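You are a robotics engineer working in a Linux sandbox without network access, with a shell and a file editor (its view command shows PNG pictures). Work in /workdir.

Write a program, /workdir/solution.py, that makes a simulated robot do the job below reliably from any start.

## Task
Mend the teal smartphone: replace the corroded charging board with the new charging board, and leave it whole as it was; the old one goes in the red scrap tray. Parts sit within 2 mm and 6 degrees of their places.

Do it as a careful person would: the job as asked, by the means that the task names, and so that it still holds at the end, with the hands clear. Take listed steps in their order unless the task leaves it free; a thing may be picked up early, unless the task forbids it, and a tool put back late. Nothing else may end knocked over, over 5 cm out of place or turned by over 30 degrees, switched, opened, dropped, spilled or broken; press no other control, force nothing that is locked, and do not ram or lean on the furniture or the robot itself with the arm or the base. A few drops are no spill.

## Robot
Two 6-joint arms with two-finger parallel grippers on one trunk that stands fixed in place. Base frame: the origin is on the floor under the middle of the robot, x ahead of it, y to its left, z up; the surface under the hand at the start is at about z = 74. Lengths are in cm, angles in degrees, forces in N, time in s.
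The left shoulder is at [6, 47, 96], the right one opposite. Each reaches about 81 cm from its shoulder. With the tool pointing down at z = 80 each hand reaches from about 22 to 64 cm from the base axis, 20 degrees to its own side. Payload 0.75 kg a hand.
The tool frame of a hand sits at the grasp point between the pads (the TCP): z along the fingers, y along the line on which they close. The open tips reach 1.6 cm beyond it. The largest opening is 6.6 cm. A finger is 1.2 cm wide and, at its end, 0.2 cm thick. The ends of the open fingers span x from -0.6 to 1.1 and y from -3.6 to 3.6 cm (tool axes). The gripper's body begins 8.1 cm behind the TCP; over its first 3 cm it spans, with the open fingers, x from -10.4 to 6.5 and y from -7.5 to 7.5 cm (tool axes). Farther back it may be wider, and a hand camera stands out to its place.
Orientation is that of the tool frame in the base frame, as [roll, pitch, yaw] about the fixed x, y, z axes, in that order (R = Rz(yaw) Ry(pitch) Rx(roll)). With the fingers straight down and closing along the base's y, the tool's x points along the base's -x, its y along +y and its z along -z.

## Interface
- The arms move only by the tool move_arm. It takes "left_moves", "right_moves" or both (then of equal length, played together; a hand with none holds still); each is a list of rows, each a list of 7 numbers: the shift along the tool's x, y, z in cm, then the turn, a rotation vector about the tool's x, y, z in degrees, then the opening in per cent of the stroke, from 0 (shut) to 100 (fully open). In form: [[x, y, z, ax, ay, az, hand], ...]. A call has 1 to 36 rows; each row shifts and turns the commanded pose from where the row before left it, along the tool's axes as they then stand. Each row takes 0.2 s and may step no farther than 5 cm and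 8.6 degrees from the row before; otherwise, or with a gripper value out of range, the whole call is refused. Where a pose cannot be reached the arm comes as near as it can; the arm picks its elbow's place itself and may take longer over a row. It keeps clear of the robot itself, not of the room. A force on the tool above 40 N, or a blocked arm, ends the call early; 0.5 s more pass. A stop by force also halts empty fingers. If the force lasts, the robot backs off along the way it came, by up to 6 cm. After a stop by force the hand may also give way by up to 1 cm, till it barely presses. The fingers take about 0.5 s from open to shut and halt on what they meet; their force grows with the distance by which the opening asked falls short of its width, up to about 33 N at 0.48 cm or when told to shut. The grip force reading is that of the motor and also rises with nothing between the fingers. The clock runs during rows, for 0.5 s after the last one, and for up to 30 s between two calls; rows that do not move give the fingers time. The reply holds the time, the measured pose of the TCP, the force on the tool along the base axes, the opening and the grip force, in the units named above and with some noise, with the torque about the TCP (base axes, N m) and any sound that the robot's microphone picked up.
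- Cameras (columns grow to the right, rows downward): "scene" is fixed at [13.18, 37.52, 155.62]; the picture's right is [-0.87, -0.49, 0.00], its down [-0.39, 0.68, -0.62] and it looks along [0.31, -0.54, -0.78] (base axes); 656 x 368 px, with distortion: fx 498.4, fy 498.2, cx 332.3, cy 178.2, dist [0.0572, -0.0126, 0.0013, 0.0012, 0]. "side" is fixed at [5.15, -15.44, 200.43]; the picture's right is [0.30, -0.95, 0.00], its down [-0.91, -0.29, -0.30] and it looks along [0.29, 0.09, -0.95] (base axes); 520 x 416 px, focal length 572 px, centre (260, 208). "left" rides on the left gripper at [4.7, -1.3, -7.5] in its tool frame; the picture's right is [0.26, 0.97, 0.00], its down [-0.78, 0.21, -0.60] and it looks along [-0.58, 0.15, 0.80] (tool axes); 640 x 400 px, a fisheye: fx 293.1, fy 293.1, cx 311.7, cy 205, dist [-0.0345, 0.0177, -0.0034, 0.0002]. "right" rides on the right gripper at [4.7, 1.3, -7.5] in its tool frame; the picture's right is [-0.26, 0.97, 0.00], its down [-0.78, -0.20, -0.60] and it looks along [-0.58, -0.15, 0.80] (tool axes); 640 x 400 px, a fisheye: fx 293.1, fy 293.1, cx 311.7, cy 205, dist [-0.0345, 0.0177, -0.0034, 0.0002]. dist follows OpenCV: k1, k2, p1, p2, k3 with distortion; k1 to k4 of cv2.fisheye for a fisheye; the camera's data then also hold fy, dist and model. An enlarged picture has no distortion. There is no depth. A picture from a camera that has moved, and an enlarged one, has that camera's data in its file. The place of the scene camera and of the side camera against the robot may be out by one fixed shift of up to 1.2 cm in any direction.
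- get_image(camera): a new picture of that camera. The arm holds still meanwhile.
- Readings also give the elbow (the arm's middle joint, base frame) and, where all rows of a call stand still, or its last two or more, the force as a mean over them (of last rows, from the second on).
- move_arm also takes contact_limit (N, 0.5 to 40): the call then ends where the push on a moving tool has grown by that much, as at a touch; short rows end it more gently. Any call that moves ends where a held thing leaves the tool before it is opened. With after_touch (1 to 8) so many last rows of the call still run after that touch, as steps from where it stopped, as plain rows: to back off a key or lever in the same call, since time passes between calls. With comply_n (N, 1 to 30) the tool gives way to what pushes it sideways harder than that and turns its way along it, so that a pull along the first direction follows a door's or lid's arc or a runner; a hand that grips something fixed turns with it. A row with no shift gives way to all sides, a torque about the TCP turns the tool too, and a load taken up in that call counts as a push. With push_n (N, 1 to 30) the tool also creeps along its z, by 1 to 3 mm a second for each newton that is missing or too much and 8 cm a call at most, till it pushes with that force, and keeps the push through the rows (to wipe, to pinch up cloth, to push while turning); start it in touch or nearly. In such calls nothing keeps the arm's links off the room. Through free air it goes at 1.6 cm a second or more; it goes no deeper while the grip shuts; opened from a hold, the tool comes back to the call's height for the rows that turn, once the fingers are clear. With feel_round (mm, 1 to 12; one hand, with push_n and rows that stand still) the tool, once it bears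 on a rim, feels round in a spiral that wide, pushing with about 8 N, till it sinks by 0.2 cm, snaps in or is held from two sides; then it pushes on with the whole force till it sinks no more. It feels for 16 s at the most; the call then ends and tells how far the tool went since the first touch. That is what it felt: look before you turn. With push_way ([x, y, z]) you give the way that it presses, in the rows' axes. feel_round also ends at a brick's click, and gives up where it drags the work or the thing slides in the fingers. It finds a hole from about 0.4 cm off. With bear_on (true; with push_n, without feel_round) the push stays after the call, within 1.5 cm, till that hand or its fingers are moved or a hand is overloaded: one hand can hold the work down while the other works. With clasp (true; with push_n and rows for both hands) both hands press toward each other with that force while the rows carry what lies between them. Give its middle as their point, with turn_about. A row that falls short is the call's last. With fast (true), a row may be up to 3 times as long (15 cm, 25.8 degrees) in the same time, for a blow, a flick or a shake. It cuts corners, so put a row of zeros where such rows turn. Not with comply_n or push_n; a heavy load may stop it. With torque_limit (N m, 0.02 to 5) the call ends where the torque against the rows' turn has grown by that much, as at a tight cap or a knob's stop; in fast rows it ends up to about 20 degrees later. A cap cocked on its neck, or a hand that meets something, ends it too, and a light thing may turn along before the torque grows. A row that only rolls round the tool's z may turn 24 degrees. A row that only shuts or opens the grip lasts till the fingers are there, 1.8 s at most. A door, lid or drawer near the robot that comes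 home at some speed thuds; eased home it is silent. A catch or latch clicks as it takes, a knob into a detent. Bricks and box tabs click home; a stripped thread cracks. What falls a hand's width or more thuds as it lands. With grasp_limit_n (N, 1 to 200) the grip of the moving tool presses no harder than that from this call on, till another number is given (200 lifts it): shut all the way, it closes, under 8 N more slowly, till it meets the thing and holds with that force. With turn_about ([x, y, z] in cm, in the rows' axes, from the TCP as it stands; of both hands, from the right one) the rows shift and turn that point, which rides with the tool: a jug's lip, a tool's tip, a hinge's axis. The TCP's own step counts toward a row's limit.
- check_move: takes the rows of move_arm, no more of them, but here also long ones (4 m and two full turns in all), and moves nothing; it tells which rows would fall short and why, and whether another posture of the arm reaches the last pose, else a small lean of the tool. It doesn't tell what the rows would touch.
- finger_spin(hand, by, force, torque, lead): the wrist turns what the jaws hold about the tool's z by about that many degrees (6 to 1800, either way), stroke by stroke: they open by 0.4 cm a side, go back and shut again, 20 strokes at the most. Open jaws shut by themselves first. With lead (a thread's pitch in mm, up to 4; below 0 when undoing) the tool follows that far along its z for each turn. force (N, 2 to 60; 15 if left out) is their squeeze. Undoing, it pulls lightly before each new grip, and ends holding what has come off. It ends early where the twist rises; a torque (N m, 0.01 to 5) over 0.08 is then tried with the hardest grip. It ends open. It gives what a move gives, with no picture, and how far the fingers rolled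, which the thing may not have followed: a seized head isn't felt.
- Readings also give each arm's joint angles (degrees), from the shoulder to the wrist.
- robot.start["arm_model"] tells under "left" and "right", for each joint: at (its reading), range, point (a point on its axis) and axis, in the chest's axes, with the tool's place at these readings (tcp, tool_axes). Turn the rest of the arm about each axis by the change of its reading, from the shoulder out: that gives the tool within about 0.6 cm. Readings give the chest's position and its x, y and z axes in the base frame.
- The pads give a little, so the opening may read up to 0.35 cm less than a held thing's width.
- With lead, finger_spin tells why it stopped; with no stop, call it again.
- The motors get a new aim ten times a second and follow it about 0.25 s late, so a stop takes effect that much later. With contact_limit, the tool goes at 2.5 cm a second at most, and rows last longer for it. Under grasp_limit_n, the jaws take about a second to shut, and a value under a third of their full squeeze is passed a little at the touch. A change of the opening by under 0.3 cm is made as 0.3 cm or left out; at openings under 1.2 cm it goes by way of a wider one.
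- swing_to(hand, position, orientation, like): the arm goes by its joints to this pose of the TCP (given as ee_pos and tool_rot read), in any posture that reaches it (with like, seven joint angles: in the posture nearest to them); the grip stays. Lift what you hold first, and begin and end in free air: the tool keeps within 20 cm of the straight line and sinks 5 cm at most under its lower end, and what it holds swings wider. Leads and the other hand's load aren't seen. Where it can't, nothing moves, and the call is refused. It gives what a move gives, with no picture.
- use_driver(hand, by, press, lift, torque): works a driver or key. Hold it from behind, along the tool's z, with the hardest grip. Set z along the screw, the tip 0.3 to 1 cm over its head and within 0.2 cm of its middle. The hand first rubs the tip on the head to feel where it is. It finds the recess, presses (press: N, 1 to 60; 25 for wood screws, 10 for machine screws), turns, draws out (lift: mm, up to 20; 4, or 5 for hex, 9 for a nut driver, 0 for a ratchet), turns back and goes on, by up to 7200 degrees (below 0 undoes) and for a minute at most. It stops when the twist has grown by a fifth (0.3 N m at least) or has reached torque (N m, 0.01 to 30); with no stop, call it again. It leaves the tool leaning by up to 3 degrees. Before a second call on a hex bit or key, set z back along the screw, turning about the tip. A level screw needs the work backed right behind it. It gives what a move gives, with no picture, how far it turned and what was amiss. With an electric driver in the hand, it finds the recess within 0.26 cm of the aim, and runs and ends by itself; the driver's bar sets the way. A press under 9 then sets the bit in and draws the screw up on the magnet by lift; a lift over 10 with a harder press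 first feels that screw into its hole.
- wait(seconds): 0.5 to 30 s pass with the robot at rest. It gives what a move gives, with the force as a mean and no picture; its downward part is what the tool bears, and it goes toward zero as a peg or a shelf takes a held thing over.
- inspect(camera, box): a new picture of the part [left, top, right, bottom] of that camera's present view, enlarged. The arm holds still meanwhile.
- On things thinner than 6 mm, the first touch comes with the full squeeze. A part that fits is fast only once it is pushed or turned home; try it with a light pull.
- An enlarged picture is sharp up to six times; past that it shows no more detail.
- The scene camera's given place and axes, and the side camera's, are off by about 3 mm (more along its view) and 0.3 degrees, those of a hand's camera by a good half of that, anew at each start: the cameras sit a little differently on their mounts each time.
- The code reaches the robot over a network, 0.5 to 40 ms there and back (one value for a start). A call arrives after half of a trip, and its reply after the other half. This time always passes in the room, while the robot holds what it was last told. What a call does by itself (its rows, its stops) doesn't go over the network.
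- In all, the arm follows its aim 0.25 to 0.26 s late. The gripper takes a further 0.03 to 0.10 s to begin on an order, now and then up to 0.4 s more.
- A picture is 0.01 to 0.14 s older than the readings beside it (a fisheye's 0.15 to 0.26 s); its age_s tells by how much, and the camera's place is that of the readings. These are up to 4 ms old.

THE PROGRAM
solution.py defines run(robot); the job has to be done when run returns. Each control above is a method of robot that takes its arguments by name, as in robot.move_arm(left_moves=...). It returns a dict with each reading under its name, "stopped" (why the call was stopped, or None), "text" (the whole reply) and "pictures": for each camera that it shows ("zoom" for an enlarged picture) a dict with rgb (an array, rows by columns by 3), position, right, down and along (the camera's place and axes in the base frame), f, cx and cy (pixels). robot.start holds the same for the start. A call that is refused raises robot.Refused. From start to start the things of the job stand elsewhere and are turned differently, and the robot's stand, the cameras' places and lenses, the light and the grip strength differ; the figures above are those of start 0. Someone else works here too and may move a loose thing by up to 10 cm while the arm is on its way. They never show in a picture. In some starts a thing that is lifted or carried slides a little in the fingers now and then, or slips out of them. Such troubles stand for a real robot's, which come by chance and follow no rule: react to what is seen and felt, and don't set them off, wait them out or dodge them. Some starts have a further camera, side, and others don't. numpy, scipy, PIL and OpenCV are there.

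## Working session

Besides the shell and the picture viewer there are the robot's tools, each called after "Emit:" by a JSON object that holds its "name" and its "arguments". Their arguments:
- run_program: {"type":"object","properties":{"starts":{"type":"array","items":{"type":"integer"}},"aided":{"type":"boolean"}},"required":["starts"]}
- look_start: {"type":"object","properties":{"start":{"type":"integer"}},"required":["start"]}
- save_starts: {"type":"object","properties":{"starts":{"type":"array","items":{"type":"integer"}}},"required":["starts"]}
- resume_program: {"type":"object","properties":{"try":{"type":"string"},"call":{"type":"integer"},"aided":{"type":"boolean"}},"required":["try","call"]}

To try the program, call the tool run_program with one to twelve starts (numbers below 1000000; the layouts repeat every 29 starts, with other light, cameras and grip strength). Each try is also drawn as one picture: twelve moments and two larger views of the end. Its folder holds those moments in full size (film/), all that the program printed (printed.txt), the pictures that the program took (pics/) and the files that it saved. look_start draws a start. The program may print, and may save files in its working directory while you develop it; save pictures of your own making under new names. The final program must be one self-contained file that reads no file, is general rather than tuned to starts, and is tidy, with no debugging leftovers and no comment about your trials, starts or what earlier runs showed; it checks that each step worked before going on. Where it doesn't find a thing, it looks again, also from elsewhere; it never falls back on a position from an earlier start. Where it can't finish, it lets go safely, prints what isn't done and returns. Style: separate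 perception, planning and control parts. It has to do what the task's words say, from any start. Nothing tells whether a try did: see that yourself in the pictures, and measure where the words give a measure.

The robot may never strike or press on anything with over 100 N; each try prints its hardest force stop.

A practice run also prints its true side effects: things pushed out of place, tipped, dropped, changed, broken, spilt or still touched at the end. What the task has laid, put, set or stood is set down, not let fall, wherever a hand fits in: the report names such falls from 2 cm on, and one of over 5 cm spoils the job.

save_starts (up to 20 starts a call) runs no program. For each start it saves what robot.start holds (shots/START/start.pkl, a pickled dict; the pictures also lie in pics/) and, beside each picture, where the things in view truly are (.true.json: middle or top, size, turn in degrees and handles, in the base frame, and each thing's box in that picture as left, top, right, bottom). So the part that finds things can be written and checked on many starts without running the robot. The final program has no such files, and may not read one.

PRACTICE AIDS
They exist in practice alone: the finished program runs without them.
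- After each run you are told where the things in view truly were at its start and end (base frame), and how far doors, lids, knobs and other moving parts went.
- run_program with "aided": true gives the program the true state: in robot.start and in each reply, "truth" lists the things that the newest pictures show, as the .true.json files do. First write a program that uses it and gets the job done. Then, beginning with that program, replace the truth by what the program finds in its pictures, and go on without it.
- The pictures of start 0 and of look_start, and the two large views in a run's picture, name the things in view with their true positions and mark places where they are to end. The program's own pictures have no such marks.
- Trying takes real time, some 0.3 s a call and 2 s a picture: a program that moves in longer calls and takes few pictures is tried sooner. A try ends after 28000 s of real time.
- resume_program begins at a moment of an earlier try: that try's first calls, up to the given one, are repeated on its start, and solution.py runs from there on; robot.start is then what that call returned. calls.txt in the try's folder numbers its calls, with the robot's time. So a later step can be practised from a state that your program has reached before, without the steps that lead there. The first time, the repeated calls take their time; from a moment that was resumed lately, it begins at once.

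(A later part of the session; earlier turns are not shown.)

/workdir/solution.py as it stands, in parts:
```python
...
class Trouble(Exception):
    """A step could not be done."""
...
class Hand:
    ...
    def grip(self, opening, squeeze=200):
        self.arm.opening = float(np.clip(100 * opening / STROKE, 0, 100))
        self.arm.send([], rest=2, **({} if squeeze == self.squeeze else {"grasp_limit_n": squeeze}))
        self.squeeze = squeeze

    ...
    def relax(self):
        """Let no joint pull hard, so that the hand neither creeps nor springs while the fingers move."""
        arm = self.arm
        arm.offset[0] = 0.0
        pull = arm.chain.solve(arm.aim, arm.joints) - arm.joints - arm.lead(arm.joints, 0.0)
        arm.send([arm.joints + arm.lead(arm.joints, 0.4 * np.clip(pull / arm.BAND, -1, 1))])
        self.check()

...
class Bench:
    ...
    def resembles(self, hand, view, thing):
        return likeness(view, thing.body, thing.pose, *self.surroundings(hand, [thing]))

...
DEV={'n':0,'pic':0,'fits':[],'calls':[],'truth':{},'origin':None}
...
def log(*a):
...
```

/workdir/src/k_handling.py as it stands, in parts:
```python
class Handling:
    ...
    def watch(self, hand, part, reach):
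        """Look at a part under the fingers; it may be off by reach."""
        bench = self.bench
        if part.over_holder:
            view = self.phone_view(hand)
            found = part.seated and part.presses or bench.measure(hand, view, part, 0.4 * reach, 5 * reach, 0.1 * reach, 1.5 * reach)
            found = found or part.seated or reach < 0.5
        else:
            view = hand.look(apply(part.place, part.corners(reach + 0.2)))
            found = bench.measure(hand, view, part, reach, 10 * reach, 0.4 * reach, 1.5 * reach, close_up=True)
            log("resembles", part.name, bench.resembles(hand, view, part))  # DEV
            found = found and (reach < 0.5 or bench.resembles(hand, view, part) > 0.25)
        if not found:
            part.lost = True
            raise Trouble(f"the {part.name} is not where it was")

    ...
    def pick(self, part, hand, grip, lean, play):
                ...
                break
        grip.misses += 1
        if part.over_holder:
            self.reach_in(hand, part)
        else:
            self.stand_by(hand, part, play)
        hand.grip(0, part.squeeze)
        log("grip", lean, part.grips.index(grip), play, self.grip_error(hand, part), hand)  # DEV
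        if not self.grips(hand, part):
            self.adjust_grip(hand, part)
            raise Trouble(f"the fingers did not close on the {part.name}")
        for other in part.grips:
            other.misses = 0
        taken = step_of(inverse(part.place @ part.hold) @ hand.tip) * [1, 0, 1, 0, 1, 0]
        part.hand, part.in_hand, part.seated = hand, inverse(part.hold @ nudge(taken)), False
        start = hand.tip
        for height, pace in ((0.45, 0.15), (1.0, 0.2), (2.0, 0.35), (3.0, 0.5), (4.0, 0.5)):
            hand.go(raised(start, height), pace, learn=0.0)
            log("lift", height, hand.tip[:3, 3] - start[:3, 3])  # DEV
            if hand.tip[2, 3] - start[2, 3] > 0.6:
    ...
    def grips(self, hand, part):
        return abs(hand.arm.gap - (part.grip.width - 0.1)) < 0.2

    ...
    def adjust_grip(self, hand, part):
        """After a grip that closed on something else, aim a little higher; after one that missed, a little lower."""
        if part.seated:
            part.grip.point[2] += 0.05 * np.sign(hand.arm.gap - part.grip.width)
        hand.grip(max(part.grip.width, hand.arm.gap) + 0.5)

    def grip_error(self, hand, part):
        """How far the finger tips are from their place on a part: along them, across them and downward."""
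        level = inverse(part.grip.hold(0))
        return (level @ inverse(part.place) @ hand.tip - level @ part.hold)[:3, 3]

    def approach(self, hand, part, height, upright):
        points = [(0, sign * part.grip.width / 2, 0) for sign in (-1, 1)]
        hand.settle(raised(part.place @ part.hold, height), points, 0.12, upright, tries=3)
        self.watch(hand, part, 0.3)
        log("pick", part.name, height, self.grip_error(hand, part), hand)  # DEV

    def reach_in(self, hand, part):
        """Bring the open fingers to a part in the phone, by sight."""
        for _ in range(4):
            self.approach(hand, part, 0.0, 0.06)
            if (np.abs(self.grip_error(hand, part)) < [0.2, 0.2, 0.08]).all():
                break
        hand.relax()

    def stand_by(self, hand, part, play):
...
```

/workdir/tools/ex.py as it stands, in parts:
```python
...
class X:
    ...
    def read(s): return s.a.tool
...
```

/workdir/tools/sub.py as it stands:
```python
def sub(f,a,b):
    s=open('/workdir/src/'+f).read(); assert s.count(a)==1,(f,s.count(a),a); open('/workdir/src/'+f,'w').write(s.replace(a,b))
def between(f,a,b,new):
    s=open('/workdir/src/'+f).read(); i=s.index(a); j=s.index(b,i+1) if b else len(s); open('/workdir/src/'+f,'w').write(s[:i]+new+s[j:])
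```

```bash
cd /workdir && cat src/j_plan.py src/c_models.py; cat tools/sm.sh tools/ok.py tools/lg.sh; cat /tmp/b9.py
```

```text
# ----------------------------------------------------------------------------- planning

REACH = 57.0
LEANS = (0, 5, -5, 10, -10, 15, -15, 20, -20, 25, -25, 30, -30)


def easiest_lean(hand, tips):
    """The least lean with which a hand reaches all the poses tips(lean), and by how much it then overreaches."""
    best = 0, np.inf
    for lean in LEANS:
        if best[1] <= (0.3 if abs(lean) <= 20 else 2.0):
            break
        excess = max((hand.stretch(tip) for tip in tips(lean)), default=0) - REACH
        if excess < best[1] - 0.3:
            best = lean, excess
    return best


def lean_for(hand, grip, places):
    return easiest_lean(hand, lambda lean: [place @ grip.hold(lean) for place in places])


def opening_for(bench, part, grip):
    """By how much more than its width the fingers may open round a part, and how much that hampers the grip."""
    if part.seated:
        return part.play, 0.0
    for play, cost in ((part.play if part.over_holder else 1.4, 0.0), (0.8, 1.0), (0.5, 4.0)):
        points = apply(part.place, grip.cover(min(play, STROKE - grip.width)))
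        excess = (bench.ground(points, part) - points[:, 2]).max()
        if excess < 0.05:
            return play, cost
    return 0.5, 12.0 + 10 * excess


def grip_plan(bench, part, hands, takers, goals):
    """How hard it is to take a part so that one of the takers brings it to the goals, and the hand, grip, lean and play."""
    best = np.inf, None
    for grip in part.grips[:1] if part.seated else part.grips:
        play, hindrance = opening_for(bench, part, grip)
        for hand, direct in itertools.product(hands, (True, False)):
            cost = hindrance + 5 * grip.misses * (not part.seated) + 3 * (hand is not hands[0]) + 6 * (not direct)
            if cost < best[0] and (not direct or grip is part.grips[0] and hand in takers):
                lean, excess = lean_for(hand, grip, [part.place, *goals] if direct else [part.place])
                cost += abs(lean) / 20 + 2 * max(excess, 0) + 6 * max(excess - 1.5, 0)
                if cost < best[0] and excess < 3:
                    best = cost, (hand, grip, lean, play)
    return best


def drag_plan(bench, space, part, hands):
    """For a part that cannot be gripped where it lies: a hand, the pose of its shut tips on it, and a shift that frees it."""
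    free, grip = space.without(part, bench.known()), part.grips[0]
    points, top = grid_over(footprint(part, part.place, 0.2)), apply(part.place, [*part.body.middle[:2], part.body.high[2]])
    shifts = [turn([0, 0, heading]) @ [length, 0, 0] for length in (3, 5, 7, 9) for heading in range(0, 360, 30)]
    for shift in sorted(shifts, key=lambda shift: np.linalg.norm(shift) + 60 * space.clutter(free, points + shift)):
        after = pose(shift) @ part.place
        if any(lean_for(hand, grip, [pose(1.2 * shift) @ part.place])[1] < 0.3 and hand.stretch(after @ grip.hold(0)) < np.inf
               for hand in hands):
            for lean, hand, yaw in itertools.product((0, -15, 15, -30, 30, -45, 45), hands, (0, 45, -45)):
                tip = Grip(top, yaw, 0).hold(lean)
                if all(hand.stretch(pose(way) @ tip) < REACH + 1 for way in ([-1, 0, 0], [0, 0, 2], shift)):
                    return hand, tip, shift
    raise Trouble(f"the {part.name} lies out of reach")


def vantage(hand, point, height, rotation=attitude()):
    """A pose in reach from which the camera looks down on a point, or on the bench as near to it as can be."""
    tip = pose([*point[:2], height], rotation)
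    chain = hand.arm.chain
    for _ in range(40):
        tip[:3, 3] += hand.base[:3, 0] * max(0.0, 0.5 - chain.room(hand.tool_for(tip)))
        if chain.stretch(hand.tool_for(tip)) < REACH:
            break
        toward = (apply(hand.base, chain.shoulder) - tip[:3, 3]) * [1, 1, 0]
        tip[:3, 3] += toward / np.linalg.norm(toward)
    return tip


def side_views(hand, point):
    """Poses from which to look at a point from different sides: the present side first, then the easiest."""
    def station(yaw):
        return vantage(hand, point - turn([0, 0, yaw]) @ [2.5, 0, 0], 3.2, attitude(yaw))

    def effort(yaw):
        return hand.stretch(station(yaw)) + 10 * np.linalg.norm((station(yaw)[:3, 3] - point)[:2])

    present = 90 * round(wrap(yaw_of(hand.tip) + 180) / 90)
    easiest = min((-90, 90), key=effort)
    yaws = (present, 0, -present) if present else (0, easiest, -easiest)
    return [station(yaw) for yaw in yaws if effort(yaw) < np.inf]


def lookouts(hands, space, near, height, stances):
    """Hands with poses from which to look over the bench, round a point first, and the middle of what each adds."""
    def inset(spots):
        """Counts in the strip before the trunk, which lies in too deep a shadow to be on the map."""
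        return np.maximum(space.inset(spots), space.inset(spots + [7, 0]))

    points = np.array(list(itertools.product(np.arange(-36, 22, 2.0), np.arange(-34, 35, 2.0), [BENCH])))
    points = points[inset(points[:, :2]) > -2]
    distance = np.linalg.norm(points[:, :2] - near[:2], axis=1)
    weights = np.exp(-distance ** 2 / 18) + 0.2 * (distance < 12) + 0.004
    stations = []
    for hand, x, y, (yaw, lean) in itertools.product(hands, range(-30, 13, 3), range(-28, 29, 4), stances):
        tip, chain = pose([x, y, height], attitude(yaw, lean)), hand.arm.chain
        if chain.stretch(hand.tool_for(tip)) < REACH and chain.room(hand.tool_for(tip)) > 0.5 and inset(tip[:2, 3]) > 3:
            local = apply(inverse(tip @ inverse(TIP) @ hand.mount), points)
            seen = hand.lens.holds(hand.lens.project(local), 30) & in_sight(hand.mount, OPEN_FINGERS, apply(hand.mount, local))
            quality = seen * np.clip((32 - np.linalg.norm(local, axis=1)) / 14, 0, 1)
            stations.append((hand, tip, quality, (1.0 if hand is hands[0] else 0.4) * (1.0 if (yaw, lean) == stances[0] else 0.8)))
    for _ in range(12):
        ranked = sorted(stations, key=lambda station: -station[3] * weights @ station[2])
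        hand, tip, quality, _ = next((station for station in ranked if station[0].stretch(station[1]) < np.inf), [None] * 4)
        if hand:
            yield hand, tip, np.average(points[:, :2], 0, weights * quality + 1e-12)
            weights = weights * (1 - 0.9 * quality)


def grid_over(outline):
    """Points on the bench top that fill a rectangle."""
    along, across = (share.reshape(-1, 1) for share in np.meshgrid(*[np.linspace(0, 1, 12)] * 2))
    points = outline[0] + along * (outline[1] - outline[0]) + across * (outline[3] - outline[0])
    return np.c_[points, np.full(len(points), BENCH)]


def sidelong(hand, part, tip, outline, space):
    """A pose near a given one from which the camera sees most of a rectangle on the bench, past the held part."""
    points, best = grid_over(outline), (-np.inf, tip)
    for back in (-4, -2, 0, 2, 4):
        for side in (-8, -5, 0, 5, 8):
            option = pose(turn([0, 0, yaw_of(tip) + 180]) @ [back, side, 0]) @ tip
            motion = option @ inverse(hand.tip)
            camera = motion @ hand.camera
            scene = [(body, motion @ place) for body, place in [(part.body, part.pose), *hand.fingers()]]
            seen = in_sight(camera, scene, points) & hand.lens.holds(hand.lens.project(apply(inverse(camera), points)))
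            score = seen.mean() - 0.01 * np.hypot(back, side)
            if score > best[0] and hand.stretch(option) < REACH + 1 and space.inset(option[:2, 3]) > min(5, space.inset(tip[:2, 3])):
                best = score, option
    return best[1]


def footprint(part, place, margin):
    """The outline, on the bench, of a part with the fingers opened on it."""
    points = np.r_[part.corners(), part.grip.cover(1.0), part.grips[0].cover(1.0)]
    (x0, y0), (x1, y1) = points.min(0)[:2] - margin, points.max(0)[:2] + margin
    return apply(place, [(x0, y0, 0), (x1, y0, 0), (x1, y1, 0), (x0, y1, 0)])[:, :2]


def on_bench(part, spot, yaw, level=BENCH):
    return pose([*spot, level], yaw=yaw) @ pose(-np.r_[part.body.middle[:2], part.body.low[2]])


class FreeSpace:
    """A map of the bench top that was seen to be bare, with the places set aside for parts."""

    RADIUS, CELL = 36.0, 0.25

    def __init__(self):
        self.line = np.arange(-int(self.RADIUS / self.CELL), int(self.RADIUS / self.CELL) + 1) * self.CELL
        self.bare = np.zeros((len(self.line),) * 2, bool)
        self.blocked = np.zeros(self.bare.shape, np.uint8)
        self.spots, self.border = {}, np.zeros((1, 3))

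    def add(self, view):
        self.bare |= bare_bench(view, np.zeros(2), self.RADIUS, self.CELL)
        self.border = ConvexHull(np.r_[self.line[np.argwhere(self.bare)[:, ::-1]], HOLDER.corners[:, :2]]).equations

    def inset(self, points):
        """How far points are, at least, from the edge of the bench."""
        return -(points @ self.border[:, :2].T + self.border[:, 2]).max(-1)

    def block(self, points):
        """Note that something lies on these points."""
        for point in points:
            cv2.circle(self.blocked, np.rint(point[:2] / self.CELL + len(self.line) // 2).astype(int).tolist(), 4, 1, -1)

    def paint(self, mask, outline, origin, value):
        cv2.fillConvexPoly(mask, cv2.convexHull(np.rint(outline / self.CELL + origin).astype(np.int32)), value)

    def without(self, part, things):
        """The cells that a part may cover."""
        free = cv2.erode(self.bare.astype(np.uint8) & ~self.blocked, np.ones((3, 3)), borderValue=0)
        outlines = [footprint(other, place, 0.3) for other, place in self.spots.items() if other is not part]
        outlines += [apply(thing.pose, thing.corners(1.0))[:, :2] for thing in things
                     if thing is not part and not thing.hand]
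        for outline in outlines:
            self.paint(free, outline, len(free) // 2, 0)
        return free

    def clutter(self, free, points):
        """The share of some points that do not lie in free cells."""
        column, row = np.clip(np.rint(points[:, :2] / self.CELL).astype(int) + len(free) // 2, 0, len(free) - 1).T
        return 1 - free[row, column].mean()

    def find(self, part, things, reachers, near, margin):
        """A pose on the bare bench for a part, close to a point and in reach of each (hand, hold)."""
        taken, options = 1.0 - self.without(part, things).astype(np.float32), []
        spots = np.stack(np.meshgrid(self.line, self.line), -1)
        remoteness = np.linalg.norm(spots - near[:2], axis=2) + 1.5 * np.maximum(6 - self.inset(spots), 0)
        for heading in (0, 90, -90):
            yaw = heading - part.grips[0].yaw
            place, stamp = on_bench(part, (0, 0), yaw), np.zeros((81, 81), np.uint8)
            self.paint(stamp, footprint(part, place, margin), 40, 1)
            cost = remoteness + abs(heading) / 15
            cost[cv2.filter2D(taken, -1, stamp.astype(np.float32), borderType=cv2.BORDER_REPLICATE) > 0.5] = np.inf
            for hand, hold in reachers:
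                chain, tool = hand.arm.chain, hand.tool_for(place @ hold)
                offset = hand.base[:3, :3] @ (apply(tool, chain.wrist) - chain.shoulder)
                stretch = np.hypot(np.linalg.norm(spots + offset[:2], axis=2), offset[2])
                room = chain.room(tool) + spots @ hand.base[:2, 0]
                cost += 4 * np.maximum(stretch - (REACH - 2), 0) + np.maximum(2 - room, 0)
                cost[(stretch > REACH + 1) | (stretch < 28) | (room < 0.2)] = np.inf
            while cost.min() < np.inf:
                spot = spots.reshape(-1, 2)[cost.argmin()]
                place = on_bench(part, spot, yaw)
                if all(hand.stretch(place @ hold) < np.inf for hand, hold in reachers):
                    options.append((cost.min(), place))
                    break
                cost[np.linalg.norm(spots - spot, axis=2) < 2] = np.inf
        return min(options, key=lambda option: option[0])[1] if options else None


def tray_plan(tray, part, hands):
    """The hand, the place in the tray and the lean of the fingers with which a part is best laid there."""
    grip = part.grips[0]
    fingers = [(x, y, -2.6) for x in (-1.3, 1.3) for y in np.array([-1, 1]) * (grip.width / 2 + 2.0)]
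    options = []
    for x, y, yaw in itertools.product(np.arange(-4, 4.1), np.arange(-2, 2.1), range(-90, 91, 30)):
        place = on_bench(part, apply(tray.place, [x, y, 0])[:2], yaw, BENCH + 0.4)
        for lean in range(0, 41, 10):
            tip = place @ grip.hold(lean)
            outline = apply(inverse(tray.place), np.r_[apply(place, part.base()), apply(tip, fingers)])
            if (np.abs(outline[:, :2]) < TRAY.high[:2] - 0.9).all():
                for hand in hands:
                    excess = max(hand.arm.chain.stretch(hand.tool_for(raised(tip, 2))) - REACH, 0)
                    cost = 0.5 * np.hypot(x, y) + abs(yaw) / 60 + (lean / 10) ** 2 + 5 * excess + 8 * (hand is not hands[0])
                    options.append((cost, hand, place, lean))
    for _, hand, place, lean in sorted(options, key=lambda option: option[0]):
        if hand.stretch(place @ grip.hold(lean)) < REACH + 2:
            return hand, place, lean
    raise Trouble("the scrap tray is out of reach")


BENCH, PEDESTAL = -1.4, -0.6
BENCH_GREY = np.array([140.0, 138.0, 135.0])
ORANGE, TEAL, STEEL, BLACK = (175, 82, 28), (35, 100, 100), (150, 150, 150), (25, 25, 25)
DARK, SLATE, BLUE, AMBER, COPPER = (40, 40, 43), (52, 52, 54), (20, 50, 115), (130, 90, 10), (135, 75, 22)
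PAD_GREY, STOP_GREY, WHITE, FINGER_GREY = (88, 84, 78), (95, 95, 97), (180, 175, 170), (35, 33, 32)
GOLD, PAD_BLUE, RED = (130, 90, 25), (116, 133, 150), (125, 22, 22)

HOLDER = Body(
    [box(-8.2, 8.2, -4.39, 4.39, -1.4, 0, ORANGE, radius=0.58)]
    + [disc(x, y, 0.29, 0, 0.1, (120, 118, 115)) for x in (-7.42, 7.42) for y in (-3.61, 3.61)]
    + [box(x - 0.6, x + 0.6, y - 0.2, y + 0.2, 0, 0.44, STOP_GREY, side=(45, 45, 45))
       for x in (-4.6, 4.6) for y in (-3.24, 3.24)]
    + [box(x - 0.4, x + 0.4, -1.8, 1.8, 0, 0.44, STOP_GREY, side=(45, 45, 45)) for x in (-6.85, 6.85)])
COVER = Body([box(-6.3, 6.3, -2.9, 2.9, 0.46, 1.38, TEAL, radius=0.78, side=(40, 70, 70), gloss=1.0),
              disc(4.97, 1.55, 0.7, 1.38, 1.42, BLACK), box(4.67, 5.29, 0.09, 0.5, 1.38, 1.39, WHITE)])
FRAME = Body([box(-6.2, 6.2, -2.8, 2.8, 0, 0.3, (30, 30, 32), radius=0.68, sharp=False)]
             + wall(12.6, 5.8, 0.78, 0.15, 0, 0.5, DARK, side=BLACK)
             + [box(2.25, 5.92, -2.6, 2.6, 0.3, 0.47, BLUE, radius=0.4), box(4.1, 5.61, -2.2, 0.2, 0.47, 0.7, STEEL),
                box(2.4, 3.3, 1.1, 2.3, 0.47, 0.65, BLACK), box(4.3, 5.6, 0.91, 2.19, 0.47, 1.13, BLACK),
                disc(4.97, 1.55, 0.47, 1.13, 1.14, STEEL), disc(4.97, 1.55, 0.36, 1.13, 1.145, BLACK),
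                box(-3.7, 1.9, -0.15, 2.2, 0.3, 0.4, PAD_GREY), box(-3.7, 1.9, -2.2, -1.45, 0.3, 0.4, PAD_GREY)])
COIL = Body([box(-2.8, 1.2, -2.5, 2.5, 0.6, 1.15, SLATE), disc(-0.8, 0, 1.845, 1.15, 1.16, COPPER),
             disc(-0.8, 0, 0.8, 1.15, 1.165, SLATE)])
BATTERY = Body([box(-3.7, 1.9, -2.2, 2.2, 0.4, 0.9, WHITE), box(1.45, 1.86, -2.16, 2.16, 0.9, 0.91, BLACK)])
GUARD = Body([box(-5.85, -4.15, -1.55, 0.45, 0.8, 1.2, (120, 120, 120), side=(110, 110, 110))]
             + [disc(-5, y, 0.12, 1.2, 1.205, BLACK) for y in (-1.25, 0.15)])
SPEAKER = Body([box(-5.7, -4.3, 0.8, 2.3, 0.45, 1.14, BLACK), box(-5.45, -4.55, 1.05, 2.05, 1.14, 1.15, (120, 120, 120))])
CABLE = Body([box(-4.0, 2.1, -1.4, -0.2, 0.3, 0.38, AMBER)]
             + [solid for x in (-4.55, 2.65) for solid in (box(x - 0.35, x + 0.35, -1.5, -0.1, 0.5, 0.8, AMBER),
                                                           box(x - 0.24, x + 0.24, -1.4, -0.2, 0.78, 0.81, STOP_GREY))]
             + [box(x - 0.15, x + 0.15, -1.4, -0.2, 0.45, 0.55, AMBER, sharp=False) for x in (-4.05, 2.15)])
PAD = Body([box(-7.2, -2.8, -3.8, 3.8, -0.8, -0.6, PAD_BLUE, radius=0.4), box(-6.0, -4.0, -1.75, 1.75, -0.6, 0.3, PAD_BLUE)])
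TRAY = Body([box(-6.0, 6.0, -4.25, 4.25, -1.4, -1.0, RED, radius=0.7, sharp=False)]
            + wall(12.5, 9.0, 0.9, 0.3, -1.4, 0.8, RED, side=RED))


def board(colour, shell):
    socket = [(-5.865, -5.725, 0.775, 2.325), (-4.275, -4.135, 0.775, 2.325),
              (-5.725, -4.275, 0.635, 0.775), (-5.725, -4.275, 2.325, 2.465)]
    return Body([box(-5.9, -4.1, -2.5, 2.5, 0.3, 0.45, colour), box(-5.79, -4.52, -2.39, -1.66, 0.45, 0.78, BLACK),
                 box(-5.9, -5.18, -0.44, 0.44, 0.45, 0.74, shell, radius=0.1), box(-4.8, -4.3, -1.4, -0.2, 0.44, 0.46, GOLD)]
                + [box(*piece, 0.45, 0.55, BLACK) for piece in socket])


def finger(sign):
    """One finger in the tool frame, with the gripping edge of its tip at y = 0."""
    blade = np.array([(0.89, 0, 1.6), (0.89, 0.18, 1.6), (-0.1, 0, 1.57), (-0.1, 0.18, 1.57),
                      (1.88, 0.53, -3.4), (1.88, 2.41, -3.4), (-1.88, 0.5, -3.4), (-1.88, 2.41, -3.4)]) * [1, sign, 1]
    edges = [(blade[a], blade[b]) for a, b in ((0, 1), (0, 2), (1, 5), (2, 6), (0, 4))]
    profile = [(1.9 + 1.1 * np.cos(a), -5.3 + 1.1 * np.sin(a)) for a in np.radians(range(0, 360, 30))]
    profile += [(1.9, -3.4), (-1.9, -3.4), (-2.6, -5.5), (-2.6, -8.0), (2.6, -8.0)]
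    knuckle = np.array([(x, sign * y, z) for x, z in profile for y in (0.55, 3.0)])
    return Body([Solid(blade, FINGER_GREY, edges, FINGER_GREY), Solid(knuckle, FINGER_GREY, (), FINGER_GREY)], 0.04)


PHONE_IN_HOLDER = Body(HOLDER.solids + FRAME.solids[:21] + COVER.solids)
OLD_BOARD, NEW_BOARD = board((50, 58, 30), (110, 85, 65)), board(BLUE, STEEL)
FINGERS = {sign: finger(sign) for sign in (-1, 1)}


#!/bin/bash
# sm.sh RUN : summary of a batch
for d in /workdir/runs/$1_*; do echo "== $(basename $d) $(tail -2 $d/printed.txt | cut -c1-200)"; grep "TROUBLE\|FAILED\|END\|search\|stopped in\|thud" $d/out.txt | sed 's/  */ /g' | cut -c1-150; done
"""ok.py RUN : last truth of each try"""
import pickle,glob,sys,numpy as np
G={'new charging board':(-5,0,75.9),'white battery':(-.9,0,76.0),'square loudspeaker':(-5,1.55,76.2),'charging coil':(-.8,0,76.2),'amber link cable':(-1,-.8,75.9),'connector guard':(-5,-.55,76.4),'teal back cover':(0,0,76.3)}
for d in sorted(glob.glob('/workdir/runs/'+sys.argv[1]+'_*')):
    D=pickle.load(open(d+'/dev.pkl','rb'));o=np.r_[D['origin'][:2],0]
    bad=[f"{n} {(np.array(D['truth'][n][1]['centre'])-o-g).round(2)}" for n,g in G.items() if n in D['truth'] and (np.abs(np.array(D['truth'][n][1]['centre'])-o-g)>[.16,.16,.06]).any()]
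    print(d[-8:],D['n'],bad or 'ok')
#!/bin/bash
# lg.sh RUN FROMSTEP [TOSTEP] : log of the steps
awk -v a="$2" -v b="${3:-99}" '/^=====/{on=($2>=a && $2<=b)} on' /workdir/runs/$1/out.txt | grep -v "^ *File\|~~~\|^    [a-z]\|Traceback\|^$" | sed 's/  */ /g;s/\[ /[/g;s/ \]/]/g' | cut -c1-${W:-190}
import re,glob,numpy as np,collections
np.set_printoptions(precision=2,suppress=True,linewidth=200)
R=collections.defaultdict(list)
for f in sorted(glob.glob('/workdir/runs/03[127]_*/out.txt')):
    L=open(f).read().split('\n');name=None;step=0
    for i,l in enumerate(L):
        if l.startswith('====='): step=int(l.split()[1])
        m=re.match(r'\d+ pick (.*?) (\d\.\d+) \[(.*?)\]',l)
        if m: name=m[1];pre=np.array(m[3].split(),float);h=float(m[2])
        m=re.match(r'\d+ grip (\S+) \S+ \S+ \[(.*?)\].*gap (\S+)',l)
        if m and h==0:
            e=np.array(m[2].split(),float);bad=any('TROUBLE' in x for x in L[i+1:i+6])
            R[name].append((pre[2],e[2],bad,float(m[1])))
for n,r in R.items():
    r=np.array(r);print(n,len(r),'rms jump',np.std(r[:,1]-r[:,0]).round(2),'ok',np.sort(r[r[:,2]==0,1])[[0,1,2,-3,-2,-1]],'bad',r[r[:,2]==1,1])
```

```bash
cd /workdir && python3 - <<'E'
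exec(open('tools/sub.py').read())
sub('k_handling.py','''        for _ in range(4):
            self.approach(hand, part, 0.0, 0.06)
            if (np.abs(self.grip_error(hand, part)) < [0.2, 0.2, 0.08]).all():
                break
        hand.relax()
''','''        for tries_left in range(4, -1, -1):
            self.approach(hand, part, 0.0, 0.06)
            if (np.abs(self.grip_error(hand, part)) < [0.2, 0.2, 0.08]).all() or not tries_left:
                hand.relax()
                log("relaxed", self.grip_error(hand, part))  # DEV
                if (np.abs(self.grip_error(hand, part)) < [0.25, 0.25, 0.12]).all():
                    return
''')
sub('k_handling.py','''        if not self.grips(hand, part):
            self.adjust_grip(hand, part)
            raise Trouble(f"the fingers did not close on the {part.name}")
''','''        too_high = part.seated and -self.grip_error(hand, part)[2] > 0.17 + 0.05 * grip.misses
        if too_high or not self.grips(hand, part):
            self.adjust_grip(hand, part)
            raise Trouble(f"the fingers did not close well on the {part.name}")
''')
sub('k_handling.py','''            log("resembles", part.name, bench.resembles(hand, view, part))  # DEV
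            found = found and (reach < 0.5 or bench.resembles(hand, view, part) > 0.25)
''','''            resemblance = bench.resembles(hand, view, part)
            log("resembles", part.name, resemblance)  # DEV
            found = resemblance > 0.7 or found and (reach < 0.5 or resemblance > 0.25)
''')
E
tools/mk.sh; cat dev.json; python3 -c "import ast;ast.parse(open('solution.py').read())"
```

```text
{}
```

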